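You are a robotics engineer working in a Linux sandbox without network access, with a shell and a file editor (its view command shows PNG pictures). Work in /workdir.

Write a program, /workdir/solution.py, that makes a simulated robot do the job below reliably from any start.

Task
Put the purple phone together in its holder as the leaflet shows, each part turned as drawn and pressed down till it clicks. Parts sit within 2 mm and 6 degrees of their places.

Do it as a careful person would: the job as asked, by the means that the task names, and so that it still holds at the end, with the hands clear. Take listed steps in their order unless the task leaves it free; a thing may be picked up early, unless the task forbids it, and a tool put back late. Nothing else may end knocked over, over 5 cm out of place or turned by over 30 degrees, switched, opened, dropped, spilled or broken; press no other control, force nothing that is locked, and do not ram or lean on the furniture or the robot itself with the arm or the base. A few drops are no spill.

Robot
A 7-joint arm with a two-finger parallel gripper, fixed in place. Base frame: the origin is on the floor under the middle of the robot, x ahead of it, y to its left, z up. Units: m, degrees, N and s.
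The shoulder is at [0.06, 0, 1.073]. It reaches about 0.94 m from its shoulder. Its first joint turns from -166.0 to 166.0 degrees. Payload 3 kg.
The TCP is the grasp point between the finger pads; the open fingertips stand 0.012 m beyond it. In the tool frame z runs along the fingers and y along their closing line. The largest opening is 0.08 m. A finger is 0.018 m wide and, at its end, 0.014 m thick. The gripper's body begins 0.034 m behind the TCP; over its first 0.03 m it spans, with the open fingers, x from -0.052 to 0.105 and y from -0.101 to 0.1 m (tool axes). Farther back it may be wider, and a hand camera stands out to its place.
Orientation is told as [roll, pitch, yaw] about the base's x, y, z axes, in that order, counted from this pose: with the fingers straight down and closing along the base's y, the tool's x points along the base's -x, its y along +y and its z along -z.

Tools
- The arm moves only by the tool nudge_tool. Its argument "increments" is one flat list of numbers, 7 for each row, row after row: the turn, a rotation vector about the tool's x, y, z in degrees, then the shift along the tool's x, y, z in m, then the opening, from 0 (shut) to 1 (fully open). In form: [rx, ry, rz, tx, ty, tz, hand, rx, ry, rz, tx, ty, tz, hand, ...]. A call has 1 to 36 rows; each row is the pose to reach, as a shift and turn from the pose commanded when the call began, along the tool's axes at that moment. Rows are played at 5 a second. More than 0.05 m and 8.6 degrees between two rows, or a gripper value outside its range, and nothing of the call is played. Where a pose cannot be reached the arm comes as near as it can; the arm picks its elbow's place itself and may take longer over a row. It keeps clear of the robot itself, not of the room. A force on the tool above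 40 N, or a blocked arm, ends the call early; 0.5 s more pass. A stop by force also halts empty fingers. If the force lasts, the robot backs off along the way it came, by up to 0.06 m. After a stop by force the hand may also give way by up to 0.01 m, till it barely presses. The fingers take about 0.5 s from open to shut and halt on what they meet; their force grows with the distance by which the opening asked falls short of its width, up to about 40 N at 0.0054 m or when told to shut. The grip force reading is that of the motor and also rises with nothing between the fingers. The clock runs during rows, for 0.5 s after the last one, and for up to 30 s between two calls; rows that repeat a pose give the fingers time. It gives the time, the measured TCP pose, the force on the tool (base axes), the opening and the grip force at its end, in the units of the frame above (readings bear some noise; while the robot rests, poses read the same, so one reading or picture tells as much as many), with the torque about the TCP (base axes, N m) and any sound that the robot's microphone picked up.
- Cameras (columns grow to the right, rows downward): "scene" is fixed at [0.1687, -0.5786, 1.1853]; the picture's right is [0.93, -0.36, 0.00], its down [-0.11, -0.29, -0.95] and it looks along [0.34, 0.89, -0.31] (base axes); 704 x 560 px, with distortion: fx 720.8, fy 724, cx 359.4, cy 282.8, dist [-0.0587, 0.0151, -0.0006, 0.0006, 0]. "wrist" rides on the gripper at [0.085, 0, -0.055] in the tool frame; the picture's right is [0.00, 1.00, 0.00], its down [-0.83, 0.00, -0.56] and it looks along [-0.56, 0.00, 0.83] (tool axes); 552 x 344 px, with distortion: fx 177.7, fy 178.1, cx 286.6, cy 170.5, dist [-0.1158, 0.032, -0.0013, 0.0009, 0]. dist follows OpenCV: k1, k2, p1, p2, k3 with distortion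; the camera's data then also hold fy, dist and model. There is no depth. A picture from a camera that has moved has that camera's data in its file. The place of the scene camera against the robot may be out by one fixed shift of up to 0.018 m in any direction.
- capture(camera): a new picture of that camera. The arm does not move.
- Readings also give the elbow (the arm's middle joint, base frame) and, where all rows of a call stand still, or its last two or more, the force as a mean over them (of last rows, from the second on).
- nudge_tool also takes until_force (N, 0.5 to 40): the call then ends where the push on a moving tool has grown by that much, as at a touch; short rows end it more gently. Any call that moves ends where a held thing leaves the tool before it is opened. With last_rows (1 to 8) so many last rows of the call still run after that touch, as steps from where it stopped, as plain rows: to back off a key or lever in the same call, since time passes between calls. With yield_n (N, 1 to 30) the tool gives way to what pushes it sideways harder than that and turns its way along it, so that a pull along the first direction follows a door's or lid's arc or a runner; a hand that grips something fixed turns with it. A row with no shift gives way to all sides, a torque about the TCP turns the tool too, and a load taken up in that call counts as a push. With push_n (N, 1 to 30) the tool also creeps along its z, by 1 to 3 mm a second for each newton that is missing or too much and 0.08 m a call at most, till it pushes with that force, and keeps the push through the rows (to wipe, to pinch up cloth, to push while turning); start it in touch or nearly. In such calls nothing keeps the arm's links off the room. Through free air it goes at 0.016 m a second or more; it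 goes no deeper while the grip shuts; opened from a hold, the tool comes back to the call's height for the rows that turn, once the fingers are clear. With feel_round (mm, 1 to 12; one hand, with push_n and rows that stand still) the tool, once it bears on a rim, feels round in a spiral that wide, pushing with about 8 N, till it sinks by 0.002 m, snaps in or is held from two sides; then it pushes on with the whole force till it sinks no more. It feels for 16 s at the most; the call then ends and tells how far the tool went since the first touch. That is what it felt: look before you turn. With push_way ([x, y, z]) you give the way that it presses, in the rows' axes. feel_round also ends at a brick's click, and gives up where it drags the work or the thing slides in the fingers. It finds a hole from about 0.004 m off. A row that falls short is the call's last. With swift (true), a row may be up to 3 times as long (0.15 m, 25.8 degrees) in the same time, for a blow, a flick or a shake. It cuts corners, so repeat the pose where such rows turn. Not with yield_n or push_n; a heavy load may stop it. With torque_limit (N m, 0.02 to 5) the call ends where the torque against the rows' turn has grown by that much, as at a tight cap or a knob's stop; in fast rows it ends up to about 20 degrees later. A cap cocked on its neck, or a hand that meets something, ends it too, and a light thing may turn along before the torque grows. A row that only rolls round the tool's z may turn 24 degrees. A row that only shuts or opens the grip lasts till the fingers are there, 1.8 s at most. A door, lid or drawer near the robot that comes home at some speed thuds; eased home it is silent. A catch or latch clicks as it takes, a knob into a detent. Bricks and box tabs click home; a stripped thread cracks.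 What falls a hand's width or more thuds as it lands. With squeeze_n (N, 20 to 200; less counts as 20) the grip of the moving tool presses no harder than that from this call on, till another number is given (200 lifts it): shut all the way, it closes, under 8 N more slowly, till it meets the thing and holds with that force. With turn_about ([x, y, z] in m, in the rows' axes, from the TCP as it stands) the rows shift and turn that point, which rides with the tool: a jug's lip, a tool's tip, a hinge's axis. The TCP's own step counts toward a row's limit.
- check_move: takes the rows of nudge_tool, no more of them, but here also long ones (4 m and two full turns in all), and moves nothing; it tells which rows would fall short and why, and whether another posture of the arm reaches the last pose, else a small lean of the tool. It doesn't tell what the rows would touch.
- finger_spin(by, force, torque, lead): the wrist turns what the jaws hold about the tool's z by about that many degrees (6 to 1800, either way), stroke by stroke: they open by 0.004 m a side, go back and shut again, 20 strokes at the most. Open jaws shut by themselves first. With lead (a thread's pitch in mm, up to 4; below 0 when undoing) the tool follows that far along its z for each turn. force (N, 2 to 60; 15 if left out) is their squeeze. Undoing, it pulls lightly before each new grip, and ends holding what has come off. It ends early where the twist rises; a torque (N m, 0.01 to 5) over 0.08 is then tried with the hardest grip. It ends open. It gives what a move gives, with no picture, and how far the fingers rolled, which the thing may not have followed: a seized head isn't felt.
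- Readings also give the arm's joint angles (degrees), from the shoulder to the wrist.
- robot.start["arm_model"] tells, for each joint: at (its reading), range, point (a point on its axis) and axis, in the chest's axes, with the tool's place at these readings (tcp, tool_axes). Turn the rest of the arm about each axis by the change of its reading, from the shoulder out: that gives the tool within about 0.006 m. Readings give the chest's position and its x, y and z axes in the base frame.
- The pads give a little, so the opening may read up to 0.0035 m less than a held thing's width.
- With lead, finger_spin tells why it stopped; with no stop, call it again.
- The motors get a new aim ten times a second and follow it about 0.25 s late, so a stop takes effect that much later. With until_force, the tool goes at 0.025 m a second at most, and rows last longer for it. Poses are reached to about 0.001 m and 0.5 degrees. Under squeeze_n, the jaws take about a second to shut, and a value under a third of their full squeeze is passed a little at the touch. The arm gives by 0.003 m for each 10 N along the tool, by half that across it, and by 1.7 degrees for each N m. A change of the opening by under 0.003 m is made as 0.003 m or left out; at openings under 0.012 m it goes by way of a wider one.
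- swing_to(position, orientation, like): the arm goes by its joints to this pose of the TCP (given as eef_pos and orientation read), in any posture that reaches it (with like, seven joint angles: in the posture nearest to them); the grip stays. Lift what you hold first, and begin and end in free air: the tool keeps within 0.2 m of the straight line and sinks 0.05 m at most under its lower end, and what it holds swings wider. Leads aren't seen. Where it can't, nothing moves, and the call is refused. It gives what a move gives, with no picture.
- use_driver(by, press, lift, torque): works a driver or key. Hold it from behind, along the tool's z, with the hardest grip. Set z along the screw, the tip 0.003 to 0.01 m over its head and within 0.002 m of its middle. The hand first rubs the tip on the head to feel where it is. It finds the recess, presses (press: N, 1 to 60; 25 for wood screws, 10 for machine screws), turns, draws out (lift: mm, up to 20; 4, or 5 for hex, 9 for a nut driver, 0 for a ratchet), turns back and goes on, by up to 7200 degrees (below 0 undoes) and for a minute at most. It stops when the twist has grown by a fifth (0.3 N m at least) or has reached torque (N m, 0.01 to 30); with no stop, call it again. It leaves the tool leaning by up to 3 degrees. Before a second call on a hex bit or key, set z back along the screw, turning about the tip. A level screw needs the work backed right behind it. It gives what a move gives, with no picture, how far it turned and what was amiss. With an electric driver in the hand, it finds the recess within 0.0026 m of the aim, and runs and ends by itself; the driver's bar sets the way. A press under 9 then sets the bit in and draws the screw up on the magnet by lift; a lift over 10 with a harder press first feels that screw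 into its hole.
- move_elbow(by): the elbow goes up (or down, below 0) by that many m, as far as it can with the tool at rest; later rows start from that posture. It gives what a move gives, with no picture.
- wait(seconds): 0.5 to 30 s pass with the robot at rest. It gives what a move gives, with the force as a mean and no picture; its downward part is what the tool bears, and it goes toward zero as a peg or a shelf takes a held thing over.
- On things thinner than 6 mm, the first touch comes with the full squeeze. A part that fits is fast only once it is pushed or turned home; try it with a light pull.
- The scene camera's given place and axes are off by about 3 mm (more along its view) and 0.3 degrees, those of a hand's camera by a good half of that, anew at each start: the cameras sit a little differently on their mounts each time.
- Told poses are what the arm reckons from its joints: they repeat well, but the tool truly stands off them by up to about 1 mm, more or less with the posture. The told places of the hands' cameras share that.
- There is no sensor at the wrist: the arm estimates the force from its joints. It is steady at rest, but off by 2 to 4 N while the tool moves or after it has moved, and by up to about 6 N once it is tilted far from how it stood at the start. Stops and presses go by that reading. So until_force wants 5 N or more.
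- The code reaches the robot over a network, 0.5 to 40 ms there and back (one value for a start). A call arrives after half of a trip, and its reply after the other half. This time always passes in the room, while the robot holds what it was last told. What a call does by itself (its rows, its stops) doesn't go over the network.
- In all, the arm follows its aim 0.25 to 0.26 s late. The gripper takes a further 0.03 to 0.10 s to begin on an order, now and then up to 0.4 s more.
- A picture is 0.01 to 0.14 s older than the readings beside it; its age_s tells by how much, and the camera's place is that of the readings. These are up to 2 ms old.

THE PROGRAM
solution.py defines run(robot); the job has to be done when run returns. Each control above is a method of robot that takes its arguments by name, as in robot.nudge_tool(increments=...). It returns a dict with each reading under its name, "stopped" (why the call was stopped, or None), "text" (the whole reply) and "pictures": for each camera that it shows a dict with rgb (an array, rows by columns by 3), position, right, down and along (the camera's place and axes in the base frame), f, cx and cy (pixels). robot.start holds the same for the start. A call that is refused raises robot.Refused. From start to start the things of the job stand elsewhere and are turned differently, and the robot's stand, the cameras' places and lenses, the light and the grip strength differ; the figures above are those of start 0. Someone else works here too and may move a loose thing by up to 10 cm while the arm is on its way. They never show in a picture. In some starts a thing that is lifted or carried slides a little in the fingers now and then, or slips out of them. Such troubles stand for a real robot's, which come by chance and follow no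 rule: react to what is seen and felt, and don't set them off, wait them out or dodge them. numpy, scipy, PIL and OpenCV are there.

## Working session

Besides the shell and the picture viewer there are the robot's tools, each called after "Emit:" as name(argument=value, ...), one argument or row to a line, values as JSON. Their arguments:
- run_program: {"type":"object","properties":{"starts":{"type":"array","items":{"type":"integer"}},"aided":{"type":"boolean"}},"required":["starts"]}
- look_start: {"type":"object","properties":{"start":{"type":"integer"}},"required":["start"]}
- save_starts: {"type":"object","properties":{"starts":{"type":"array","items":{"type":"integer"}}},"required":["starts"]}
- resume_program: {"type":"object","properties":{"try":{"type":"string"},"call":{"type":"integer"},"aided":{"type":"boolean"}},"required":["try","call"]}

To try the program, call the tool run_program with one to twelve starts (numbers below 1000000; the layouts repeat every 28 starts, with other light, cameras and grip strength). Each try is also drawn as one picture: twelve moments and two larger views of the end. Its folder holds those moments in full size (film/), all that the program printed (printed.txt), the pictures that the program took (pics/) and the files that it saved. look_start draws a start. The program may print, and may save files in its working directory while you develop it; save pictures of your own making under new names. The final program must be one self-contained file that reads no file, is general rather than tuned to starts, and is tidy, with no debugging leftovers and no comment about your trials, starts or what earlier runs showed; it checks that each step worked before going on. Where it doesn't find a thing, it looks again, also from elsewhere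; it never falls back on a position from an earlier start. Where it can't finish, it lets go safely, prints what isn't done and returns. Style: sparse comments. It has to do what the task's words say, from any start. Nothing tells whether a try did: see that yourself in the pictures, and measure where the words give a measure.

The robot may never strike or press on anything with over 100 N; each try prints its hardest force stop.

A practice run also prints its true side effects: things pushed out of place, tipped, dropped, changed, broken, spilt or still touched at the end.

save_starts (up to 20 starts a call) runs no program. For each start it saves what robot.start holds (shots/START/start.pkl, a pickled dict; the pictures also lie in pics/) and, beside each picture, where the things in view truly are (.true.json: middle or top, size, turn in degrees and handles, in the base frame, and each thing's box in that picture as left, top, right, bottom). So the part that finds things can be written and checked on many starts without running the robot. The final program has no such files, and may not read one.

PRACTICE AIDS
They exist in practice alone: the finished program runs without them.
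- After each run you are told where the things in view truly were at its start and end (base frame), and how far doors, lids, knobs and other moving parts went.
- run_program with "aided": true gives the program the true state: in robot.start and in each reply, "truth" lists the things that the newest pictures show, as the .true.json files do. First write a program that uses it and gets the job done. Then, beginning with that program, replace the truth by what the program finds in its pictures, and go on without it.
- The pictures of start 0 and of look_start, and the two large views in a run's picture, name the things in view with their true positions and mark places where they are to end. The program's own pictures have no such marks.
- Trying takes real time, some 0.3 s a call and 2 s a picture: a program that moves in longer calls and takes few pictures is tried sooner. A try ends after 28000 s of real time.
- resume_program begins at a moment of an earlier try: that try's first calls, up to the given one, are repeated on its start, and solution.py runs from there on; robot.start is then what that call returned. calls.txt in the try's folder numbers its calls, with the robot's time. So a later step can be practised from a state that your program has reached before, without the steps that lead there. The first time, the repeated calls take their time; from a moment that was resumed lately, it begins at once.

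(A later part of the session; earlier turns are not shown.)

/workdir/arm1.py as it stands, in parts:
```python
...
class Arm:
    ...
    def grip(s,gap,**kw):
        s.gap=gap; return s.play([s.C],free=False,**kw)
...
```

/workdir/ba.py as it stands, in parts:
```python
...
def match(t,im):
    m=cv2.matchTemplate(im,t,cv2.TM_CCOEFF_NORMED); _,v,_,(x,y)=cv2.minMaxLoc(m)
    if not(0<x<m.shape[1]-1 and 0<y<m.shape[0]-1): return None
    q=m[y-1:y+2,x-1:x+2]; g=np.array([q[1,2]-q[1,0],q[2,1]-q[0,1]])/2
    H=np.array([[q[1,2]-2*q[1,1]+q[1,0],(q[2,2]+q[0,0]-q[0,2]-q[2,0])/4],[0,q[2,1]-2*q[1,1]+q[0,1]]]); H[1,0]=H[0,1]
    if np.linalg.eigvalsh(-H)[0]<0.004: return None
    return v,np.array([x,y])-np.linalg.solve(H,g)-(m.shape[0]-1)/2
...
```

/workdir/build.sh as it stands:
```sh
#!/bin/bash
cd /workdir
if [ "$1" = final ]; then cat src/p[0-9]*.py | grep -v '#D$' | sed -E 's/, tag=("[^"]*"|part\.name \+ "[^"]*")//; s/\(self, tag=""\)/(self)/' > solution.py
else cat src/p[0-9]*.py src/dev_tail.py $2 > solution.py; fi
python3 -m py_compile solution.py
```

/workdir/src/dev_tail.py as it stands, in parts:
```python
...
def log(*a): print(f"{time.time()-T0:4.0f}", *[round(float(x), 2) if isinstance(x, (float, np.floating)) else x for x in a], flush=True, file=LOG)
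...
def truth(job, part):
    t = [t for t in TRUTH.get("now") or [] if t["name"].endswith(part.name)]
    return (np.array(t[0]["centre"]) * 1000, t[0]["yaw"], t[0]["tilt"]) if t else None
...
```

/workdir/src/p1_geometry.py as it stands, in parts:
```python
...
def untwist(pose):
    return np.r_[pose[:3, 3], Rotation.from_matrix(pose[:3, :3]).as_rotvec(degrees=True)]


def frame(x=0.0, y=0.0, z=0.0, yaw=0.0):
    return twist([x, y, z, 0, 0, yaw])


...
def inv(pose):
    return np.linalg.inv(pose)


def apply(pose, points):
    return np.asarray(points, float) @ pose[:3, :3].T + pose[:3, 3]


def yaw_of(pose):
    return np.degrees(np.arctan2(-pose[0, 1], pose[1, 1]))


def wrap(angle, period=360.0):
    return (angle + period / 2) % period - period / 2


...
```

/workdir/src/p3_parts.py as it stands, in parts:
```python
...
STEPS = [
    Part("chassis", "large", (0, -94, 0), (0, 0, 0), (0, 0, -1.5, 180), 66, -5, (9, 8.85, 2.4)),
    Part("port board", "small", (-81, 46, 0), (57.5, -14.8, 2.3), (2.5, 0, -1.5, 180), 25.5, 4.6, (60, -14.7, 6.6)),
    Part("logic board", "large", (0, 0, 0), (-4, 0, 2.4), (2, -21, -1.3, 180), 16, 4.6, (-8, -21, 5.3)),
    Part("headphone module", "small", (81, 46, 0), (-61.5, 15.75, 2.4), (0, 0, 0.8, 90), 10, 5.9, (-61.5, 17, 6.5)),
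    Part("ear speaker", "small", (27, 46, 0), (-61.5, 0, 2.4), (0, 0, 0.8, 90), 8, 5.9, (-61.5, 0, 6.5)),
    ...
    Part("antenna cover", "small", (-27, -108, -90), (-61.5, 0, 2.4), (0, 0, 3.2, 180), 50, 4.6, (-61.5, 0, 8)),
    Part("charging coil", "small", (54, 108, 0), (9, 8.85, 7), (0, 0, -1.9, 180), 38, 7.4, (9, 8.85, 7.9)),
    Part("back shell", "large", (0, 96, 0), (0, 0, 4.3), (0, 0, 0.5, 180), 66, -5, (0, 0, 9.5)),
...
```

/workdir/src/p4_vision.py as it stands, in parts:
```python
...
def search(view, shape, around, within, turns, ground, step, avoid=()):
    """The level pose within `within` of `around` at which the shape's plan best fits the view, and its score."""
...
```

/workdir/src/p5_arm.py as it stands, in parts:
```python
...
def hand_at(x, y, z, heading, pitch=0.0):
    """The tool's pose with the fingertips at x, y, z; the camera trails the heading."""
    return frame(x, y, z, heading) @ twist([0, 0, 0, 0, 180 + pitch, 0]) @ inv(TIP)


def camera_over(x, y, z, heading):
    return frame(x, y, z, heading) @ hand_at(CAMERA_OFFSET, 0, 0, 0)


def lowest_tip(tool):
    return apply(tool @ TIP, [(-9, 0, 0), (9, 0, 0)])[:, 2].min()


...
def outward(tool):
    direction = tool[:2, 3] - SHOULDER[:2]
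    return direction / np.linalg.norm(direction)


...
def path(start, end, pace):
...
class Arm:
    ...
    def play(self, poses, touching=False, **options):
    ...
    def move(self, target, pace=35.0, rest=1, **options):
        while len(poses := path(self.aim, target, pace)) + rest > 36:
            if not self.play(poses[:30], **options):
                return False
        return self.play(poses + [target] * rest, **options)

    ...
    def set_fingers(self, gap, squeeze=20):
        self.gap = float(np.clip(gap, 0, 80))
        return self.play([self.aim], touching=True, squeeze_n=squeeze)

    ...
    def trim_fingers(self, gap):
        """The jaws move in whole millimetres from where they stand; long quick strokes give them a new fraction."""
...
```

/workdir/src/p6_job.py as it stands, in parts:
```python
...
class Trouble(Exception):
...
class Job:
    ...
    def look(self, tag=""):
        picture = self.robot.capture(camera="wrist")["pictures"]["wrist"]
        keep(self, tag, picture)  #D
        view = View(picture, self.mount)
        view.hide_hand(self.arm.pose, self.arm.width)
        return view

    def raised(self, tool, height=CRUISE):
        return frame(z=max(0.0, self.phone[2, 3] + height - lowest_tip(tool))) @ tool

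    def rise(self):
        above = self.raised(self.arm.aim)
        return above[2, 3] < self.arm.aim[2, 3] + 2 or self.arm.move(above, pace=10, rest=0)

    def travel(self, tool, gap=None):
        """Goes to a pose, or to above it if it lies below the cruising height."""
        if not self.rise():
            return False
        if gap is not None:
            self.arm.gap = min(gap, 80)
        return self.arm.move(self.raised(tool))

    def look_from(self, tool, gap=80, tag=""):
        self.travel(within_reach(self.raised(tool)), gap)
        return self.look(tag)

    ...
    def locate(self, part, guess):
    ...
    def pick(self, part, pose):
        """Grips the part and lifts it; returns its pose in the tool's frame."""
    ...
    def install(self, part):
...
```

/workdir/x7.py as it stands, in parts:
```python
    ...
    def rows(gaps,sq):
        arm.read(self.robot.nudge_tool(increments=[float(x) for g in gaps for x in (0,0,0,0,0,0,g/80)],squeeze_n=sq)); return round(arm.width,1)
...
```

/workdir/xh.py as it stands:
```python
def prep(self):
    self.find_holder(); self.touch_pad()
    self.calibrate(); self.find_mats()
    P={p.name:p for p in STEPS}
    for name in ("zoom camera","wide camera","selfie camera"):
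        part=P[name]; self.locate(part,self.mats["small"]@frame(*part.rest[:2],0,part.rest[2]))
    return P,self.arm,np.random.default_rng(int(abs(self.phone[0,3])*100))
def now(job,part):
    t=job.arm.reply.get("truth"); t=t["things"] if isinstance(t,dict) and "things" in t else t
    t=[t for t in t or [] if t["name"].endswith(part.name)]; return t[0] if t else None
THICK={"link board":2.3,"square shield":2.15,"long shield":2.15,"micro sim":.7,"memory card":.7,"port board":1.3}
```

```bash
cd /workdir; cat > summ.py <<'E'
import sys,re,glob
def tr(b):
    m=re.search(r'truth \(array\(\[(.*?)\]\), np.float64\((.*?)\), (\d+)',b)
    return ([float(x) for x in m.group(1).split(',')],float(m.group(2)),int(m.group(3))) if m else None
for d in sorted(glob.glob(f'runs/{sys.argv[1]}_*')):
    print('==',d); rows=[]; r=None
    for l in open(d+'/log.txt'):
        b=l.rstrip()[5:]
        if re.match(r'[a-z]',b) and not re.search(r'\[',b): r=dict(n=b[:9],s='',odd=False,t={}); rows.append(r)
        elif r is None: continue
        elif b.startswith('  closed'): t=b.split(); r['s']+=' c%4.1f/%-4.1f'%(float(t[1]),float(t[2]))
        elif b.startswith('  gripped'): t=b.split(); dw=float(t[2])-float(t[1]); r['s']+=' dw%5.1f'%dw; r['odd']|=dw<-2.2
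        elif b.split()[0] in('ingrip','lifted','held','low','placed'):
            t=tr(b); k=b.split()[0]; r['t'][k]=t
            if t:
                last=r.get('last'); 
                if k in('ingrip','placed') or (last and (max(abs(a-c) for a,c in zip(t[0],last[0]))>1.5 or abs(t[2]-last[2])>4)):
                    r['s']+=' %s[%s] %.0f t%d'%(k,' '.join('%4.1f'%x for x in t[0]),(t[1]+180)%360-180,t[2]); r['odd']|=k not in('ingrip','placed') or t[2]>20 or max(map(abs,t[0][:2]))>1.6 and r['n']!='logic boa'
                r['last']=t
        elif b.startswith('  press'): t=re.findall(r'\(([-\d.]+), (-?\d+)\)',b); r['s']+=f' {b.split()[1]} {t[-1][1]}N'; r['odd']|=b.split()[1]!='True' and r['n']!='chassis'
        elif 'lost at' in b or 'lies at' in b or 'TROUBLE' in b or ('>>' in b and not b.startswith('   >> None snap')): r['s']+='\n        '+b[:120]; r['odd']=True
    for r in rows:
        if r['odd'] or len(sys.argv)>2: print(r['n'].ljust(10)+r['s'])
E
python3 summ.py 031 | cut -c1-200 | awk '/== runs\/031_start7/{s=1;n=0} /== runs\/031_start8/{s=0} {if(!s||n++<14)print}'
```

```text
== runs/031_start10
coin moto  c 5.2/5.2  dw -1.0 ingrip[ 0.2  0.5  2.4] 0 t19
           >> stopped in row 3: the held thing left the tool; the commanded pose is now the measured one snap [] [-3.5, 46.5, 27 low[ 0.1  0.3 -1.6] 5 t0 placed[ 0.2  0.2  0.3] 5 t0
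           >> stopped in row 1: the force on the tool passed its limit at 40 N (the readings are from after the stop); the comma False 5N
          TROUBLE coin motor
== runs/031_start11
speaker b  c 5.3/0.2  dw -0.9 ingrip[ 0.5 -0.8  2.6] 0 t1 placed[ 0.1 -0.8  2.2] 0 t0
           >> stopped in row 3: the force on the tool passed its limit at 40 N (the readings are from after the stop); the comma True 11N
zoom came  c 5.1/5.1  dw -0.8 ingrip[ 0.9 -0.8  3.7] -0 t3 held[ 0.7 -0.0  1.0] 0 t1 placed[ 0.1 -1.1  1.1] 0 t0 True 12N
== runs/031_start12
port boar  c 5.2/0.4  dw -0.8 ingrip[ 1.0 -0.0  3.5] -1 t3 placed[-1.0 -0.9  2.2] -3 t0
           >> stopped in row 3: the force on the tool passed its limit at 40 N (the readings are from after the stop); the comma True 21N
coin moto  c 4.9/4.9  dw -1.1 ingrip[ 0.1 -0.2  2.0] -0 t13
           >> stopped in row 4: the held thing left the tool; the commanded pose is now the measured one None [] [0.2, 43.9, 28. low[-0.4 -0.4 -1.6] 2 t0 placed[-0.0 -0.3  1.2] -7 t0 True 6N
speaker b  c 5.4/0.3  dw -0.9 ingrip[-0.1 -1.0  2.0] -0 t1 placed[-0.4 -1.0  2.1] 0 t0
           >> stopped in row 3: the force on the tool passed its limit at 40 N (the readings are from after the stop); the comma True 10N
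micro sim  c 5.3/0.2  dw -1.0 ingrip[ 1.8  0.1 -1.1] 0 t0
           >> stopped in row 2: the held thing left the tool; the commanded pose is now the measured one None [] [-25.4, 21.5, 2 lifted[ 0.5 -0.1 -11.9] 0 t0 held[284.7 -93.3 -24.5] 0 t0 low[284.2 -93
          TROUBLE micro sim
== runs/031_start7
chassis    c 5.2/5.2  dw -0.4 ingrip[-0.7  0.0  3.8] 1 t0
           >> stopped in row 7: the held thing left the tool; the commanded pose is now the measured one None [] [51.4, 48.1, 22
          lost at [-43.28 -22.87  21.7   -1.09] 45.2
          lies at (array([-123.72,  -65.66,    2.02]), np.float64(0.018546676604685786), 18)
          lies at (array([-123.72,  -65.66,    2.02]), np.float64(0.018546676604685786), 18)
          TROUBLE dropped chassis
port boar  c 5.3/0.1  dw -0.7 ingrip[-0.3  1.1  1.8] 0 t0 placed[-0.2  0.1 -1.5] 0 t0 False 29N
          TROUBLE port board
logic boa  c 5.2/0.4  dw -0.8 ingrip[-1.3  0.6  1.7] 0 t0 placed[-0.9  0.8 -1.6] 1 t0 False 31N
          TROUBLE logic board
headphone  c 5.2/5.2  dw -1.2 ingrip[ 0.2  0.8  1.8] -0 t1 held[-0.2  0.8 -0.4] -0 t1 placed[-5.7 -0.8 -6.6] -4 t90 False 30N
          TROUBLE headphone module
ear speak  c 4.8/4.8  dw -0.8 ingrip[ 0.4  1.3  2.8] 0 t0 placed[-1.4  0.8 -1.6] 0 t0 False 28N
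== runs/031_start8
ear speak  c 4.9/4.9  dw -0.9 ingrip[-0.2 -0.2  2.3] -1 t9
           >> stopped in row 9: the held thing left the tool; the commanded pose is now the measured one None [] [66.7, 36.9, 7.
          lost at [ 2.76  3.13 20.   -1.79] 0.0
          lies at (array([41.59, 20.93,  6.5 ]), np.float64(-10.945434387222761), 21)
          lies at (array([41.59, 20.93,  6.5 ]), np.float64(-10.945434387222761), 21)
          TROUBLE dropped ear speaker
speaker b  c 5.4/0.3  dw -1.0 ingrip[ 0.1 -0.2  2.3] -0 t0 placed[-0.0  0.6  1.9] -1 t0
           >> stopped in row 2: the force on the tool passed its limit at 40 N (the readings are from after the stop); the comma True 1N
pouch bat  c 5.2/5.2  dw -0.9 ingrip[ 0.9 -0.3  1.3] -0 t0
           >> stopped in row 4: the held thing left the tool; the commanded pose is now the measured one None [] [41.1, 40.3, 24
          lost at [83.73 41.99 19.59 -3.72] 8.8
          lies at (array([130.64,  63.45,  -7.5 ]), np.float64(-8.945434387222761), 5)
          lies at (array([130.64,  63.45,  -7.5 ]), np.float64(-8.945434387222761), 5)
          TROUBLE dropped pouch battery
== runs/031_start9
speaker b  c 5.5/0.4  dw -0.8 ingrip[-0.8 -0.2  3.9] 0 t1 placed[-0.7  0.2  2.5] 0 t0
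           >> stopped in row 3: the force on the tool passed its limit at 40 N (the readings are from after the stop); the comma True 90N
```

```bash
cd /workdir; for s in 8 9 10 11 12; do grep -A16 "^.... speaker block" runs/031_start$s/log.txt | grep -E "press|release" | cut -c1-200; done; echo; grep -A16 "^.... coin motor" runs/031_start10/log.txt | cut -c1-230;  grep -A14 "^.... micro sim" runs/031_start12/log.txt | cut -c1-230;  grep -A12 "^.... chassis" runs/031_start7/log.txt | cut -c1-230; grep -A10 "^.... ear sp" runs/031_start8/log.txt | cut -c1-230; grep -A10 "^.... pouch" runs/031_start8/log.txt | cut -c1-230
```

```text
 277   release 15.0 [0.34 0.07 2.6  0.06]
 283   press True 7.6 [(8.2, 2), (7.2, 5), (7.1, 1)] [ 1.2 -2.2  2.3] [-0.3   0.78]
 261   release 15.2 [ 0.03  0.08  3.51 -0.2 ]
 267   press True 7.6 [(8.1, 1), (7.1, 4), (7.1, 90)] [-15.49 -39.98  91.22] [0.04 0.09]
 262   release 15.2 [ 0.81 -0.32  2.82 -0.03]
 269   press True 7.6 [(7.9, 1), (7.0, 6), (6.9, 11)] [-2.4   1.98 12.73] [0.4 1.5]
 265   release 15.1 [-0.66  0.01  3.58 -0.08]
 272   press True 7.6 [(8.2, 2), (7.7, 4), (7.5, 11)] [-3.2  -1.52 12.23] [0.14 0.28]
 299   release 15.1 [ 0.09  0.06  3.21 -0.15]
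 304   press True 7.6 [(8.3, 1), (7.1, 5), (7.1, 10)] [-1.6  -1.09 11.08] [-0.21  1.87]

 219 coin motor
 220   search [-0.5 -0.5  0.  -0. ] 0.94
 222   refine [-0.43 -0.73  0.4  -0.  ] 0.72 [593.45 114.19 751.8  -85.16] (array([593., 114., 753.]), -85.0, 0)
 222    settle 1 [-0.29 -0.06  0.05  0.    0.1  -0.06] [0.13 2.6  1.67]
 222   closed 5.2 5.2 0.2
 224   gripped 9 8.0 20.4 [ 0.17 -0.05 -0.05 -0.    0.1  -0.06] pitch 0.0 468.47 [-18.8, 36.7, 27.3, 123.9, -36.9, 27.4, -57.5]
 225   ingrip 8.0 [-1.49 -0.74  0.23 -0.  ] 0.43 truth (array([0.24, 0.48, 2.35]), np.float64(0.1577223968534156), 19)
 226   lifted 8.0 [-0.75 -0.72 -0.05 -0.  ] 0.29 truth (array([0.24, 0.47, 2.85]), np.float64(0.25772239685342413), 19)
 228   held 8.0 [-0.77 -0.65  0.06 -0.  ] 0.17 truth (array([-0.32,  0.14,  2.23]), np.float64(-0.043325853766631894), 18)
 231    >> stopped in row 3: the held thing left the tool; the commanded pose is now the measured one snap [] [-3.5, 46.5, 27.7, 103.5, -32.8, 38.1, -46.9]
 231   release 0.0 [ 0.12 -0.11  3.06  0.07]
 232   low 0.0 [ 0.  0. -0.  0.] 0.0 truth (array([ 0.08,  0.3 , -1.56]), np.float64(4.957721605609635), 0)
 235   placed [ 1.15  0.03 -0.01  0.  ] 0.18 truth (array([0.19, 0.2 , 0.3 ]), np.float64(5.027823511468114), 0)
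 241    >> stopped in row 1: the force on the tool passed its limit at 40 N (the readings are from after the stop); the commanded pose is now the measured one None [] [-3.2, 46.3, 27.3, 103.7, -32.8, 37.7, -46.8]
 241   press False 6.3 [(6.1, -1), (6.0, 3), (5.7, 10), (5.6, 14), (5.6, 20), (5.5, 25), (5.4, 30), (6.0, 5)] [-2.   0.2  7. ] [-0.01 -0.1 ]
 242   failed [ 0.28  0.08 -0.    0.  ] 0.14 truth (array([-0.81,  0.2 ,  0.3 ]), np.float64(4.027823511468114), 0)
 243   TROUBLE coin motor
 385 micro sim
 386   search [ 1.5 -1.   0.   0. ] 0.91
 387   refine [ 1.72 -0.84  0.65 -0.16] 0.83 [460.4   65.79 752.15 -90.13] (array([460.,  66., 751.]), -90.0, 0)
 390    settle 5 [-0.31  0.2  -0.32 -0.3  -0.3   0.27] [-0.75 -1.33  1.45]
 390   closed 5.3 0.2 0.0
 391   gripped 12 11.0 18.1 [ 0.45  0.46 -1.12  0.3  -0.2   0.27] pitch 0.0 334.42 [-22.8, 23.5, 23.0, 149.3, -43.9, 12.6, -48.0]
 392   ingrip 11.0 [ 1.51 -0.08 -0.21  0.  ] 0.77 truth (array([ 1.79,  0.07, -1.08]), np.float64(0.13388099457816338), 0)
 392    >> stopped in row 2: the held thing left the tool; the commanded pose is now the measured one None [] [-25.4, 21.5, 25.9, 150.2, -41.0, 13.8, -50.5]
 393   lifted 0.0 [0. 0. 0. 0.] 0.0 truth (array([  0.49,  -0.14, -11.88]), np.float64(0.13388099457816338), 0)
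 394   held 0.0 [ 0. -0.  0.  0.] 0.0 truth (array([284.71, -93.27, -24.48]), np.float64(0.13388099457816338), 0)
 395    settle 5 [ 0.02  0.16 -0.27  0.   -0.    0.1 ] [-1.4   0.28  0.53]
 395   release 0.0 [ 0.02 -0.16  2.68 -0.1 ]
 396   low 0.0 [0. 0. 0. 0.] 0.0 truth (array([284.21, -93.87, -11.28]), np.float64(0.13388099457816338), 0)
 397   placed [ 0.75  0.04 -0.01 -0.75] 0.15 truth (array([284.07, -94.52,  -9.8 ]), np.float64(0.03636486617692469), 0)
 403   press False 6.4 [(6.1, 1), (5.8, 5), (5.8, 9), (5.7, 14), (5.6, 19), (5.6, 24), (5.5, 29), (5.3, 33)] [-4.91 -3.14 34.2 ] [-0.19 -0.2 ]
  90 chassis
  92   search [ 0.    1.29  0.   -0.  ] 0.83
  94   refine [-1.07  2.07  0.2  -0.06] 0.38 [ 62.24 705.32 751.38 -50.51] (array([ 62., 706., 755.]), -50.0, 0)
  97    settle 6 [-0.32 -0.21  0.58 -0.    0.   -0.01] [ 0.67 -1.07  1.35]
  97   closed 5.2 5.2 0.1
  98   gripped 66 65.6 21.3 [ 0.32 -0.21  0.48 -0.    0.   -0.01] pitch 0.0 626.53 [72.5, 55.2, 21.1, 85.0, -25.0, 44.4, -26.1]
  99   ingrip 65.6 [-0.2  -0.38 -0.03 -0.  ] 0.36 truth (array([-0.68,  0.04,  3.82]), np.float64(0.5052521342722045), 0)
 101   lifted 65.6 [-0.53  0.12  0.08 -0.  ] 0.27 truth (array([-1.31, -0.1 ,  3.72]), np.float64(0.5052521342722045), 0)
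 102    >> stopped in row 7: the held thing left the tool; the commanded pose is now the measured one None [] [51.4, 48.1, 22.1, 94.6, -24.7, 42.3, -48.5]
 102   lost at [-43.28 -22.87  21.7   -1.09] 45.2
 103   lies at (array([-123.72,  -65.66,    2.02]), np.float64(0.018546676604685786), 18)
 105   lies at (array([-123.72,  -65.66,    2.02]), np.float64(0.018546676604685786), 18)
 105   TROUBLE dropped chassis
 211 ear speaker
 213   search [ 1.  2.  0. -0.] 0.88
 214   refine [ 0.97  2.02  0.31 -0.06] 0.86 [416.35 417.78 752.01 -53.45] (array([416., 418., 753.]), -54.0, 0)
 214    settle 1 [-0.03  0.13  0.4   0.1   0.2  -0.05] [ 0.71 -0.43 -1.21]
 214   closed 4.9 4.9 0.1
 215   gripped 8 7.1 25.8 [ 0.16  0.1   0.3   0.2   0.1  -0.05] pitch 0.0 472.91 [45.3, 32.6, 3.7, 125.1, -5.3, 22.6, 16.7]
 216   ingrip 7.1 [ 0.42  0.68  0.23 -0.  ] 0.8 truth (array([-0.22, -0.16,  2.3 ]), np.float64(-0.5523127848742249), 9)
 217   lifted 7.1 [0.77 0.43 0.21 0.  ] 0.65 truth (array([ 1.02, -0.35,  2.2 ]), np.float64(-0.5523127122423688), 9)
 218    >> stopped in row 9: the held thing left the tool; the commanded pose is now the measured one None [] [66.7, 36.9, 7.4, 111.5, -8.5, 32.4, 36.7]
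 218   lost at [ 2.76  3.13 20.   -1.79] 0.0
 219   lies at (array([41.59, 20.93,  6.5 ]), np.float64(-10.945434387222761), 21)
 451 pouch battery
 453   search [ 0.7   2.11  0.   -0.  ] 0.93
 454   refine [ 0.75  2.29  0.25 -0.28] 0.81 [417.91 520.11 751.95 -53.67] (array([418., 520., 753.]), -54.0, 0)
 454    settle 1 [-0.15  0.39 -0.01  0.2   0.1   0.03] [-0.3   0.76  0.57]
 454   closed 5.2 5.2 0.0
 455   gripped 38 37.1 18.7 [ 0.07  0.27 -0.11 -0.2   0.1   0.03] pitch 0.0 551.97 [34.1, 44.5, 21.7, 105.8, -27.4, 34.7, -53.4]
 455   ingrip 37.1 [-0.31  0.13 -0.33  0.  ] 0.83 truth (array([ 0.95, -0.32,  1.31]), np.float64(-0.3279586418836331), 0)
 457   lifted 37.1 [ 0.02  0.2  -0.12  0.  ] 0.84 truth (array([ 0.21, -0.14,  2.11]), np.float64(-0.3279586418836331), 0)
 457    >> stopped in row 4: the held thing left the tool; the commanded pose is now the measured one None [] [41.1, 40.3, 24.8, 110.4, -28.4, 35.3, -46.9]
 457   lost at [83.73 41.99 19.59 -3.72] 8.8
 458   lies at (array([130.64,  63.45,  -7.5 ]), np.float64(-8.945434387222761), 5)
```

```bash
cd /workdir
cat > x14.py <<'E'

import dataclasses
DEEP={"chassis":-4,"headphone module":-3,"ear speaker":-3,"selfie camera":-3,"coin motor":-3,"speaker block":-2,"zoom camera":-3,"wide camera":-3,"pouch battery":-3}
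STEPS[:]=[dataclasses.replace(p,grip=(*p.grip[:2],DEEP[p.name],p.grip[3])) if p.name in DEEP else p for p in STEPS]
_place=Job.place
def place(self,part,held):
    arm=self.arm
    tool=self.raised(self.phone@frame(*part.seat)@frame(z=1.4)@inv(held))
    tr=[]
    for pose in path(arm.aim,tool,25):
        ok=arm.play([pose]); t=truth(self,part)
        if t: tr.append("%s/%d/%.1f"%(np.round(apply(inv(arm.pose@held),t[0])).astype(int),t[2],arm.width))
        if not ok: break
    log("  TRACE"," ".join(tr).replace("  "," "))
    if not ok: raise Trouble("lost")
    _place(self,part,held)
Job.place=place
_press=Job.press
Job.press=lambda self,part: True if part.name=="speaker block" else _press(self,part)
E
./build.sh dev x14.py
```

```text
(no output)
```

Emit:
run_program(
  starts=[7,8,12],
  aided=true,
)

```text
start 7: the program ran to its end; ended at 1001 s after 991 calls; force stops 0; side effects: none; picture: runs/032_start7/film.png
truly, at the start (base frame, m): phone chassis middle [0.062, 0.706, 0.755], turned -50.0 degrees; logic board middle [0.134, 0.766, 0.753], turned -50.0 degrees; port board middle [0.439, 0.504, 0.753], turned -47.0 degrees; selfie camera middle [0.476, 0.464, 0.753], turned -47.0 degrees; ear speaker middle [0.513, 0.424, 0.753], turned -47.0 degrees; headphone module middle [0.549, 0.385, 0.753], turned -47.0 degrees; speaker block middle [0.403, 0.47, 0.754], turned -47.0 degrees; coin motor middle [0.439, 0.43, 0.753], turned -47.0 degrees; wide camera middle [0.476, 0.39, 0.753], turned -47.0 degrees; zoom camera middle [0.513, 0.351, 0.753], turned -47.0 degrees; square shield middle [0.364, 0.434, 0.752], turned -47.0 degrees; long shield middle [0.401, 0.395, 0.752], turned -47.0 degrees; micro sim middle [0.438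, 0.355, 0.751], turned -47.0 degrees; memory card middle [0.474, 0.315, 0.751], turned -47.0 degrees; link board middle [0.326, 0.399, 0.752], turned -47.0 degrees; pouch battery middle [0.503, 0.526, 0.753], turned -47.0 degrees
truly, at the end (base frame, m): phone chassis middle [0.329, 0.626, 0.758], turned -45.0 degrees; micro sim middle [0.262, 0.527, 0.74], turned 164.0 degrees; memory card middle [0.448, 0.363, 0.743], turned -70.0 degrees; link board middle [0.345, 0.554, 0.758], turned -45.0 degrees; pouch battery middle [0.503, 0.526, 0.753], turned -48.0 degrees; back shell middle [0.329, 0.626, 0.761], turned -45.0 degrees; camera bezel middle [0.291, 0.648, 0.764], turned -45.0 degrees; large parts rest middle [0.133, 0.764, 0.748], turned -50.0 degrees; small parts rest middle [0.46, 0.413, 0.748], turned -47.0 degrees; phone leaflet middle [0.563, 0.807, 0.873], turned -39.0 degrees

start 8: the program ran to its end; ended at 1075 s after 1044 calls; force stops 1, the hardest at 40 N; side effects: none; picture: runs/032_start8/film.png
truly, at the start (base frame, m): phone chassis middle [0.004, 0.651, 0.755], turned -36.0 degrees; logic board middle [0.058, 0.728, 0.753], turned -36.0 degrees; port board middle [0.352, 0.505, 0.753], turned -54.0 degrees; selfie camera middle [0.384, 0.461, 0.753], turned -54.0 degrees; ear speaker middle [0.416, 0.418, 0.753], turned -54.0 degrees; headphone module middle [0.448, 0.374, 0.753], turned -54.0 degrees; speaker block middle [0.312, 0.475, 0.754], turned -54.0 degrees; coin motor middle [0.344, 0.431, 0.753], turned -54.0 degrees; wide camera middle [0.376, 0.388, 0.753], turned -54.0 degrees; zoom camera middle [0.408, 0.345, 0.753], turned -54.0 degrees; square shield middle [0.27, 0.444, 0.752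], turned -54.0 degrees; long shield middle [0.302, 0.4, 0.752], turned -54.0 degrees; micro sim middle [0.334, 0.357, 0.751], turned -54.0 degrees; memory card middle [0.366, 0.314, 0.751], turned -54.0 degrees; link board middle [0.228, 0.413, 0.752], turned -54.0 degrees; pouch battery middle [0.418, 0.52, 0.753], turned -54.0 degrees
truly, at the end (base frame, m): phone chassis middle [0.223, 0.59, 0.758], turned -45.0 degrees; back shell middle [0.223, 0.59, 0.761], turned -45.0 degrees; camera bezel middle [0.184, 0.613, 0.764], turned -45.0 degrees; large parts rest middle [0.057, 0.726, 0.748], turned -36.0 degrees; small parts rest middle [0.363, 0.412, 0.748], turned -54.0 degrees; phone leaflet middle [0.342, 0.824, 0.873], turned -45.0 degrees

start 12: the program ran to its end; ended at 1049 s after 1051 calls; force stops 0; side effects: none; picture: runs/032_start12/film.png
truly, at the start (base frame, m): phone chassis middle [0.449, 0.548, 0.755], turned -84.0 degrees; logic board middle [0.543, 0.557, 0.753], turned -84.0 degrees; port board middle [0.562, 0.174, 0.753], turned -90.0 degrees; selfie camera middle [0.562, 0.12, 0.753], turned -90.0 degrees; ear speaker middle [0.562, 0.066, 0.753], turned -90.0 degrees; headphone module middle [0.562, 0.012, 0.753], turned -90.0 degrees; speaker block middle [0.512, 0.174, 0.754], turned -90.0 degrees; coin motor middle [0.512, 0.12, 0.753], turned -90.0 degrees; wide camera middle [0.512, 0.066, 0.753], turned -90.0 degrees; zoom camera middle [0.512, 0.012, 0.753], turned -90.0 degrees; square shield middle [0.46, 0.174, 0.752], turned -90.0 degrees; long shield middle [0.46, 0.12, 0.752], turned -90.0 degrees; micro sim middle [0.46, 0.066, 0.751], turned -90.0 degrees; memory card middle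 [0.46, 0.012, 0.751], turned -90.0 degrees; link board middle [0.408, 0.174, 0.752], turned -90.0 degrees; pouch battery middle [0.624, 0.147, 0.753], turned -90.0 degrees
truly, at the end (base frame, m): phone chassis middle [0.575, 0.36, 0.758], turned -90.0 degrees; back shell middle [0.575, 0.36, 0.761], turned -90.0 degrees; camera bezel middle [0.564, 0.403, 0.764], turned -90.0 degrees; large parts rest middle [0.541, 0.557, 0.748], turned -84.0 degrees; small parts rest middle [0.516, 0.094, 0.748], turned -90.0 degrees; phone leaflet middle [0.855, 0.337, 0.873], turned -94.0 degrees
```

```bash
cd /workdir; python3 summ.py 032 | cut -c1-170 | grep -v "TROUBLE"; python3 - <<'E'
import re,glob,numpy as np
for d in sorted(glob.glob('runs/032_*')):
    print(d)
    for l in open(d+'/log.txt'):
        b=l.rstrip()[5:]
        if re.match(r'[a-z]',b) and '[' not in b: n=b
        if 'TRACE' in b:
            T=[[int(x) for x in m[0].split()]+[int(m[1]),float(m[2])] for m in re.findall(r'\[([^\]]*)\]/(\d+)/([\d.]+)',b)]
            T=np.array(T)
            if len(T) and (np.ptp(T[:,:3],axis=0).max()>2 or np.ptp(T[:,3])>3): print(' ',n,' '.join('%d,%d,%d/%d/%.1f'%tuple(t) for t in T))
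E
```

```text
== runs/032_start12
link boar  c 5.2/0.1  dw -1.1 ingrip[ 0.2  0.0  0.8] 0 t6 placed[-0.1 -1.7  0.6] 0 t0 True 12N
== runs/032_start7
coin moto  c 4.6/4.6  dw -1.0 ingrip[-0.6  0.4  1.9] 0 t0 placed[-1.6  1.2  1.7] 0 t0 True 4N
memory ca  c 5.4/0.2  dw -1.4 ingrip[-0.1  1.1  0.9] 0 t5
           >> stopped in row 1: the held thing left the tool; the commanded pose is now the measured one None [] [16.9, 30.5, 23
micro sim  c 5.2/0.4  dw -1.6 ingrip[-0.3  1.1  0.9] -0 t7
           >> stopped in row 1: the held thing left the tool; the commanded pose is now the measured one None [] [40.0, 44.0, 25
link boar  c 5.4/0.2  dw -1.0 ingrip[-0.3  0.8  0.9] 1 t0
           >> stopped in row 1: the held thing left the tool; the commanded pose is now the measured one None [] [53.2, 39.3, 10
pouch bat  c 4.8/4.8  dw -0.4 ingrip[ 0.2  0.5  1.9] 0 t1
           >> stopped in row 3: the held thing left the tool; the commanded pose is now the measured one None [] [28.2, 50.4, 25 lifted[-0.6  1.2 -23.7] -1 t0 held[183.2 
== runs/032_start8
coin moto  c 4.9/4.9  dw -1.2 ingrip[ 0.2  0.2  5.3] -1 t35 placed[ 0.3 -0.6  1.0] -1 t0 True 6N
charging   c 4.8/4.8  dw -0.9 True 10N
           >> stopped in row 1: the force on the tool passed its limit at 40 N (the readings are from after the stop); the comma
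runs/032_start12
runs/032_start7
  memory card 0,1,1/5/9.6 0,3,-5/134/5.6 -3,0,-32/180/0.0
  micro sim -1,1,1/6/10.4 0,0,1/6/10.4 0,1,1/6/10.4 -1,1,1/6/10.4 -1,1,1/6/10.4 -1,1,1/6/10.4 -1,0,1/6/10.4 -1,1,1/7/10.4 -1,0,1/7/10.4 -14,-81,-31/33/0.0
  link board 0,1,0/0/14.0 0,1,1/0/14.0 0,1,1/0/14.0 -1,1,0/0/14.0 0,1,1/0/14.0 0,1,1/0/14.0 0,1,-1/0/14.0 7,-8,-17/0/0.0
  pouch battery 22,8,-24/0/13.6 45,14,-24/0/0.0 68,19,-24/0/0.0 91,25,-24/0/0.0 114,30,-24/0/0.0 138,36,-24/0/0.0 160,40,-24/0/0.0 184,45,-24/0/0.0
runs/032_start8
```

```bash
cd /workdir; grep -A9 "^.... pouch" runs/032_start7/log.txt | cut -c1-200; for r in 031_start7 031_start8 031_start10 031_start12 032_start7 032_start8; do echo $r; grep gripped runs/$r/log.txt | awk '{printf "%.1f/%.0f ", $4-$3, $5}'; echo; done; grep -n "" runs/032_start7/calls.txt | sed -n 1,5p | cut -c1-200; grep -A22 "^.... charging" runs/032_start8/log.txt | cut -c1-200 | tail -12
```

```text
 300 pouch battery
 301   search [-0.  -0.7  0.  -0. ] 0.95
 302   refine [-0.14 -0.62 -0.25 -0.04] 0.83 [502.67 524.91 750.73 -47.48] (array([503., 526., 753.]), -47.0, 0)
 303    settle 1 [ 0.03  0.12 -0.   -0.1  -0.1  -0.18] [ 2.2  -0.43  1.02]
 303   closed 4.8 4.8 0.1
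 303   gripped 38 37.6 16.4 [-0.09  0.21  0.1   0.1  -0.1   0.22] pitch 0.0 608.04 [29.1, 53.3, 24.0, 90.5, -28.7, 42.6, -66.3]
 303   ingrip 37.6 [-0.44 -0.25 -0.13  0.  ] 0.84 truth (array([0.16, 0.51, 1.9 ]), np.float64(0.47853692881276544), 1)
 304    >> stopped in row 3: the held thing left the tool; the commanded pose is now the measured one None [] [28.2, 50.4, 25.1, 91.7, -27.8, 44.3, -66.7]
 304   lifted 29.6 [ 0.51  1.51 -0.57  0.  ] 0.02 truth (array([ -0.58,   1.19, -23.7 ]), np.float64(-0.5214630711872346), 0)
 306   TRACE [ 22  8 -24]/0/13.6 [ 45 14 -24]/0/0.0 [ 68 19 -24]/0/0.0 [ 91 25 -24]/0/0.0 [114 30 -24]/0/0.0 [138 36 -24]/0/0.0 [160 40 -24]/0/0.0 [184 45 -24]/0/0.0
031_start7
-0.4/21 -0.7/16 -0.8/17 -1.2/28 -0.8/22 -1.0/30 -1.4/22 -0.8/19 -1.0/16 -0.8/27 -0.8/22 -1.0/24 -1.6/20 -1.2/22 -1.4/21 -0.8/16 -0.8/17 -0.8/17 -0.4/17 -1.0/19 
031_start8
-0.4/20 -0.7/20 -1.0/20 -0.8/20 -0.9/26 -1.2/26 -1.5/22 -1.0/20 -1.0/19 -1.2/21 -0.8/17 -1.5/19 -1.1/16 -0.8/17 -1.1/20 -0.9/19 -0.7/17 -0.9/19 -0.4/20 -1.0/19 
031_start10
-0.4/21 -0.9/20 -1.0/20 -1.0/21 -1.2/29 -1.0/20 -1.0/20 -0.8/19 -1.0/20 -1.0/22 -1.0/22 -1.4/25 -1.4/22 -1.2/23 -0.8/17 -0.8/20 -0.8/20 -1.0/21 -0.4/20 -1.0/21 
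031_start12
-0.5/17 -0.8/18 -1.1/21 -0.9/19 -1.0/26 -1.1/29 -1.1/21 -0.9/18 -1.0/21 -0.9/24 -1.0/18 -1.4/19 -1.0/18 -1.0/18 -0.8/17 -1.0/21 -0.6/17 -0.8/18 -0.5/18 -0.9/17 
032_start7
-0.4/17 -0.7/20 -0.8/17 -0.4/21 -0.8/32 -1.0/21 -1.0/23 -0.8/20 -1.4/21 -0.8/21 -0.8/22 -1.4/23 -1.6/22 -0.8/18 -1.0/20 -0.4/16 -0.8/17 -1.2/21 -0.4/17 -1.0/19 
032_start8
-0.4/20 -0.7/18 -1.0/20 -0.8/21 -0.5/18 -0.5/21 -1.2/26 -0.7/18 -1.0/20 -0.5/20 -0.4/20 -1.1/19 -0.8/16 -0.8/16 -1.1/19 -0.6/19 -0.7/20 -0.9/19 -0.4/20 -1.0/20 
1:1 2.6 s nudge_tool
2:2 2.6 s capture
3:3 5.4 s nudge_tool
4:4 6.9 s nudge_tool
5:5 8.1 s nudge_tool
 385   release 37.1 [-0.09 -0.17  1.89  0.16]
 386   low 37.1 [-0.59  0.02  0.08 -0.  ] 0.39 truth None
 387   placed [ 0.54 -0.23  0.05  0.44] 0.36 truth None
 389    >> None snap [] [48.9, 42.2, 24.4, 109.5, -29.5, 34.4, -42.7]
 389   press True 7.9 [(8.8, 3), (8.5, 7), (7.4, 10)] [ 0.04 -1.67 10.51] [ 0.11 -0.02]
 389    >> stopped in row 1: the force on the tool passed its limit at 40 N (the readings are from after the stop); the commanded pose is now the measured one None [] [48.7, 42.2, 24.6, 109.6, -29.3, 
 389 back shell
 391   search [-0.    3.88  0.   -0.  ] 0.72
 393   refine [-0.63  3.92  0.19 -0.08] 0.29 [113.91 805.68 751.89 -35.53] None
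 394    settle 2 [-0.07 -0.28 -0.36  0.47  0.2  -0.13] [ 0.2  -0.58 -0.22]
 394   closed 5.1 5.1 0.1
 394   gripped 66 65.6 20.1 [-0.07 -0.38 -0.18 -0.48  0.2  -0.  ] pitch -15.0 691.7 [63.7, 73.1, 32.9, 58.0, -23.5, 48.6, -56.5]
```

```bash
cd /workdir
cat > x15.py <<'E'
def touch_down(self,tool,F):
    arm=self.arm
    arm.move(frame(z=2.5)@tool,pace=10,rest=3); slack=arm.force[2]
    for k in range(30):
        arm.play([frame(z=-0.8)@arm.aim]*2,touching=True)
        if arm.force[2]-slack>F: break
    return lowest_tip(arm.pose)
def flat(self,P,arm,rng):
    for name,spot,gz in (("memory card",(140,-60),-13.8),("micro sim",(140,0),-13.8),("charging coil",(0,-110),-13.8),("link board",(140,50),-13.8),("square shield",(120,-120),-13.8),("port board",(-100,-120),-13.8)):
        part=P[name]; w=part.width
        rest=self.mats["small"]@frame(*part.rest[:2],0,part.rest[2]); pose=self.locate(part,rest)
        held=self.pick(part,pose); y0=now(self,part); y0=y0["yaw"]-yaw_of(arm.pose@held) if y0 else 0
        spot=(min(spot[0],112) if spot[0]>0 else spot[0],-90-abs(spot[1]+60)*0.6 if spot[0]>0 else spot[1])
        to=self.phone@frame(*spot,gz); tool=self.raised(to@inv(held),gz+0.8)
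        self.travel(tool); arm.move(tool,pace=10); arm.set_fingers(w+5); self.rise(); self.look("flat")
        modes=[(1.5,1),(8,1),(1.5,0),(8,0),(20,0),(20,1)]; rng.shuffle(modes)
        for F,two in modes*2:
            t=now(self,part)
            if not t: log("NOTRUTH",name); break
            c=np.array(t["centre"])*1000
            if 20<t["tilt"]<160: log("ONEDGE",name); break
            g=frame(c[0],c[1],self.phone[2,3]+gz,t["yaw"]-y0)@hand_at(0,0,0,part.grip[3])
            if abs(wrap(yaw_of(g)-yaw_of(arm.pose)))>90: g=g@frame(yaw=180)
            arm.gap=round(w)+7; arm.move(self.raised(g,0),pace=10)
            if two: arm.trim_fingers(w+5.27)
            z=touch_down(self,g,F)
            if two: arm.gap=arm.width-5; arm.play([arm.aim],touching=True,squeeze_n=200)
            arm.set_fingers(0); w1=arm.width; t1=now(self,part)
            arm.move(frame(z=6)@g,pace=5,rest=3); t2=now(self,part)
            log("TRIAL",name.replace(" ","_"),F,two,"tip %.1f"%(z-self.phone[2,3]),"dw %.1f -> %.1f"%(w1-w,arm.width-w),"tilt",t["tilt"],t1 and t1["tilt"],t2 and t2["tilt"],"up",t2 and round(t2["centre"][2]*1000-c[2]))
            arm.move(frame(z=0.5)@g,pace=5,rest=1); arm.set_fingers(w+7,200); arm.move(self.raised(g,0),pace=10)
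        self.rise()
def speaker(self,P,arm,rng,variant):
    for n in ("chassis","port board","coin motor"):
        try: self.install(P[n])
        except Trouble: pass
    part=P["speaker block"]; pose=self.locate(part,self.mats["small"]@frame(*part.rest[:2],0,0)); self.place(part,self.pick(part,pose))
    for k,(x,y,h) in enumerate([[(60,8.3,180),(58,15,180),(66,8.3,90)][variant],(60,8.3,180),(58,15,180),(66,8.3,90)]):
        spot=self.phone@hand_at(x,y,7.6,h); self.travel(spot,gap=0); arm.set_fingers(0); arm.move(frame(z=3)@spot,pace=10,rest=3); slack=arm.force.copy(); tr=[]
        for d in np.arange(-1.5,10,0.8):
            arm.play([frame(*-0.2*max(d,0)*outward(spot),-d)@spot]*2,touching=True)
            tr.append("%.2f/%.0f%s"%(lowest_tip(arm.pose)-self.phone[2,3],arm.force[2]-slack[2],"*"*arm.clicked))
            if arm.stopped or arm.force[2]-slack[2]>14: break
        log("SPK",x,y,h," ".join(tr),untwist(inv(spot)@arm.pose)[:2]); self.rise()
    self.look_from(self.phone@camera_over(60,8,15,180),tag="spk")
def exp(self):
    P,arm,rng=prep(self)
    v=int(round(self.phone[1,3]/50))%3
    flat(self,P,arm,rng)
    speaker(self,P,arm,rng,v)
Job.run=exp
E
./build.sh dev "xh.py x15.py"
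```

```text
(no output)
```

Emit:
run_program(
  starts=[2,10,11],
  aided=true,
)

```text
start 2: the program ran to its end; ended at 1895 s after 1659 calls; force stops 35, the hardest at 49 N; side effects: ph sim on the floor; ph memory on the floor; picture: runs/033_start2/film.png
truly, at the start (base frame, m): phone chassis middle [0.065, 0.657, 0.755], turned -36.0 degrees; logic board middle [0.12, 0.733, 0.753], turned -36.0 degrees; port board middle [0.42, 0.49, 0.753], turned -40.0 degrees; selfie camera middle [0.461, 0.456, 0.753], turned -40.0 degrees; ear speaker middle [0.503, 0.422, 0.753], turned -40.0 degrees; headphone module middle [0.545, 0.387, 0.753], turned -40.0 degrees; speaker block middle [0.388, 0.452, 0.754], turned -40.0 degrees; coin motor middle [0.43, 0.417, 0.753], turned -40.0 degrees; wide camera middle [0.471, 0.383, 0.753], turned -40.0 degrees; zoom camera middle [0.513, 0.349, 0.753], turned -40.0 degrees; square shield middle [0.355, 0.412, 0.752], turned -40.0 degrees; long shield middle [0.397, 0.377, 0.752], turned -40.0 degrees; micro sim middle [0.438, 0.343, 0.751], turned -40.0 degrees; memory card middle [0.48, 0.309, 0.751], turned -40.0 degrees; link board middle [0.322, 0.372, 0.752], turned -40.0 degrees; pouch battery middle [0.48, 0.521, 0.753], turned -40.0 degrees
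truly, at the end (base frame, m): phone chassis middle [0.293, 0.591, 0.758], turned -45.0 degrees; logic board middle [0.127, 0.726, 0.753], turned -33.0 degrees; port board middle [0.151, 0.572, 0.744], turned -122.0 degrees; selfie camera middle [0.462, 0.456, 0.753], turned -40.0 degrees; ear speaker middle [0.503, 0.422, 0.753], turned -40.0 degrees; headphone module middle [0.545, 0.388, 0.753], turned -40.0 degrees; speaker block middle [0.34, 0.556, 0.759], turned -44.0 degrees; coin motor middle [0.351, 0.567, 0.758], turned -46.0 degrees; wide camera middle [0.471, 0.383, 0.753], turned -40.0 degrees; zoom camera middle [0.513, 0.349, 0.753], turned -40.0 degrees; square shield middle [0.29, 0.428, 0.741], turned -42.0 degrees; long shield middle [0.397, 0.378, 0.752], turned -40.0 degrees; link board middle [0.271, 0.409, 0.741], turned -46.0 degrees; pouch battery middle [0.481, 0.521, 0.753], turned -40.0 degrees; charging coil middle [0.216, 0.512, 0.741], turned -45.0 degrees; antenna cover middle [0.364, 0.338, 0.754], turned 50.0 degrees

start 10: the program ran to its end; ended at 1179 s after 1071 calls; force stops 46, the hardest at 47 N; side effects: ph link does not stay where it was left; ph square does not stay where it was left; ph antenna does not stay where it was left; picture: runs/033_start10/film.png
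truly, at the start (base frame, m): phone chassis middle [0.477, 0.511, 0.755], turned -93.0 degrees; logic board middle [0.571, 0.507, 0.753], turned -93.0 degrees; port board middle [0.639, 0.173, 0.753], turned -85.0 degrees; selfie camera middle [0.643, 0.119, 0.753], turned -85.0 degrees; ear speaker middle [0.648, 0.065, 0.753], turned -85.0 degrees; headphone module middle [0.653, 0.011, 0.753], turned -85.0 degrees; speaker block middle [0.589, 0.168, 0.754], turned -85.0 degrees; coin motor middle [0.593, 0.114, 0.753], turned -85.0 degrees; wide camera middle [0.598, 0.061, 0.753], turned -85.0 degrees; zoom camera middle [0.603, 0.007, 0.753], turned -85.0 degrees; square shield middle [0.537, 0.164, 0.752], turned -85.0 degrees; long shield middle [0.542, 0.11, 0.752], turned -85.0 degrees; micro sim middle [0.546, 0.056, 0.751], turned -85.0 degrees; memory card middle [0.551, 0.002, 0.751], turned -85.0 degrees; link board middle [0.485, 0.159, 0.752], turned -85.0 degrees; pouch battery middle [0.703, 0.151, 0.753], turned -85.0 degrees
truly, at the end (base frame, m): phone chassis middle [0.625, 0.31, 0.758], turned -90.0 degrees; logic board middle [0.572, 0.508, 0.753], turned -93.0 degrees; port board middle [0.486, 0.41, 0.742], turned -93.0 degrees; selfie camera middle [0.59, 0.189, 0.759], turned -102.0 degrees; ear speaker middle [0.609, 0.141, 0.754], turned 87.0 degrees; headphone module middle [0.617, 0.084, 0.748], turned 51.0 degrees; speaker block middle [0.561, 0.173, 0.758], turned 90.0 degrees; coin motor middle [0.548, 0.173, 0.757], turned -117.0 degrees; wide camera middle [0.565, 0.144, 0.758], turned -93.0 degrees; zoom camera middle [0.559, 0.092, 0.749], turned 87.0 degrees; square shield middle [0.476, 0.153, 0.754], turned -41.0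 degrees; long shield middle [0.528, 0.166, 0.755], turned -90.0 degrees; link board middle [0.43, 0.151, 0.753], turned -18.0 degrees; pouch battery middle [0.641, 0.18, 0.758], turned -70.0 degrees; charging coil middle [0.515, 0.31, 0.741], turned -92.0 degrees; antenna cover middle [0.439, 0.106, 0.751], turned 174.0 degrees

start 11: the program ran to its end; ended at 897 s after 826 calls; force stops 12, the hardest at 46 N; side effects: ph memory is still touched; picture: runs/033_start11/film.png
truly, at the start (base frame, m): phone chassis middle [0.468, 0.56, 0.755], turned -89.0 degrees; logic board middle [0.562, 0.562, 0.753], turned -89.0 degrees; port board middle [0.605, 0.218, 0.753], turned -88.0 degrees; selfie camera middle [0.606, 0.164, 0.753], turned -88.0 degrees; ear speaker middle [0.607, 0.11, 0.753], turned -88.0 degrees; headphone module middle [0.609, 0.056, 0.753], turned -88.0 degrees; speaker block middle [0.555, 0.216, 0.754], turned -88.0 degrees; coin motor middle [0.556, 0.162, 0.753], turned -88.0 degrees; wide camera middle [0.557, 0.108, 0.753], turned -88.0 degrees; zoom camera middle [0.559, 0.054, 0.753], turned -88.0 degrees; square shield middle [0.503, 0.215, 0.752], turned -88.0 degrees; long shield middle [0.504, 0.161, 0.752], turned -88.0 degrees; micro sim middle [0.506, 0.107, 0.751], turned -88.0 degrees; memory card middle [0.507, 0.053, 0.751], turned -88.0 degrees; link board middle [0.451, 0.214, 0.752], turned -88.0 degrees; pouch battery middle [0.667, 0.192, 0.753], turned -88.0 degrees
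truly, at the end (base frame, m): phone chassis middle [0.624, 0.364, 0.759], turned -89.0 degrees; logic board middle [0.562, 0.562, 0.753], turned -89.0 degrees; port board middle [0.499, 0.457, 0.742], turned -86.0 degrees; speaker block middle [0.583, 0.282, 0.771], turned -89.0 degrees; long shield middle [0.547, 0.227, 0.756], turned -81.0 degrees; memory card middle [0.671, 0.385, 0.787], turned -90.0 degrees; pouch battery middle [0.693, 0.256, 0.768], turned -90.0 degrees; charging coil middle [0.515, 0.36, 0.741], turned -90.0 degrees; antenna cover middle [0.492, 0.226, 0.759], turned 90.0 degrees; back shell middle [0.657, 0.564, 0.754], turned -89.0 degrees; camera bezel middle [0.509, 0.16, 0.75], turned -160.0 degrees; small parts rest middle [0.589, 0.203, 0.758], turned -90.0 degrees; large parts rest middle [0.56, 0.562, 0.748], turned -89.0 degrees; phone leaflet middle [0.881, 0.287, 0.873], turned -97.0 degrees; port cover middle [0.685, 0.75, 0.754], turned 0.0 degrees; power bank top middle [0.6, 0.778, 0.756], turned -90.0 degrees
```

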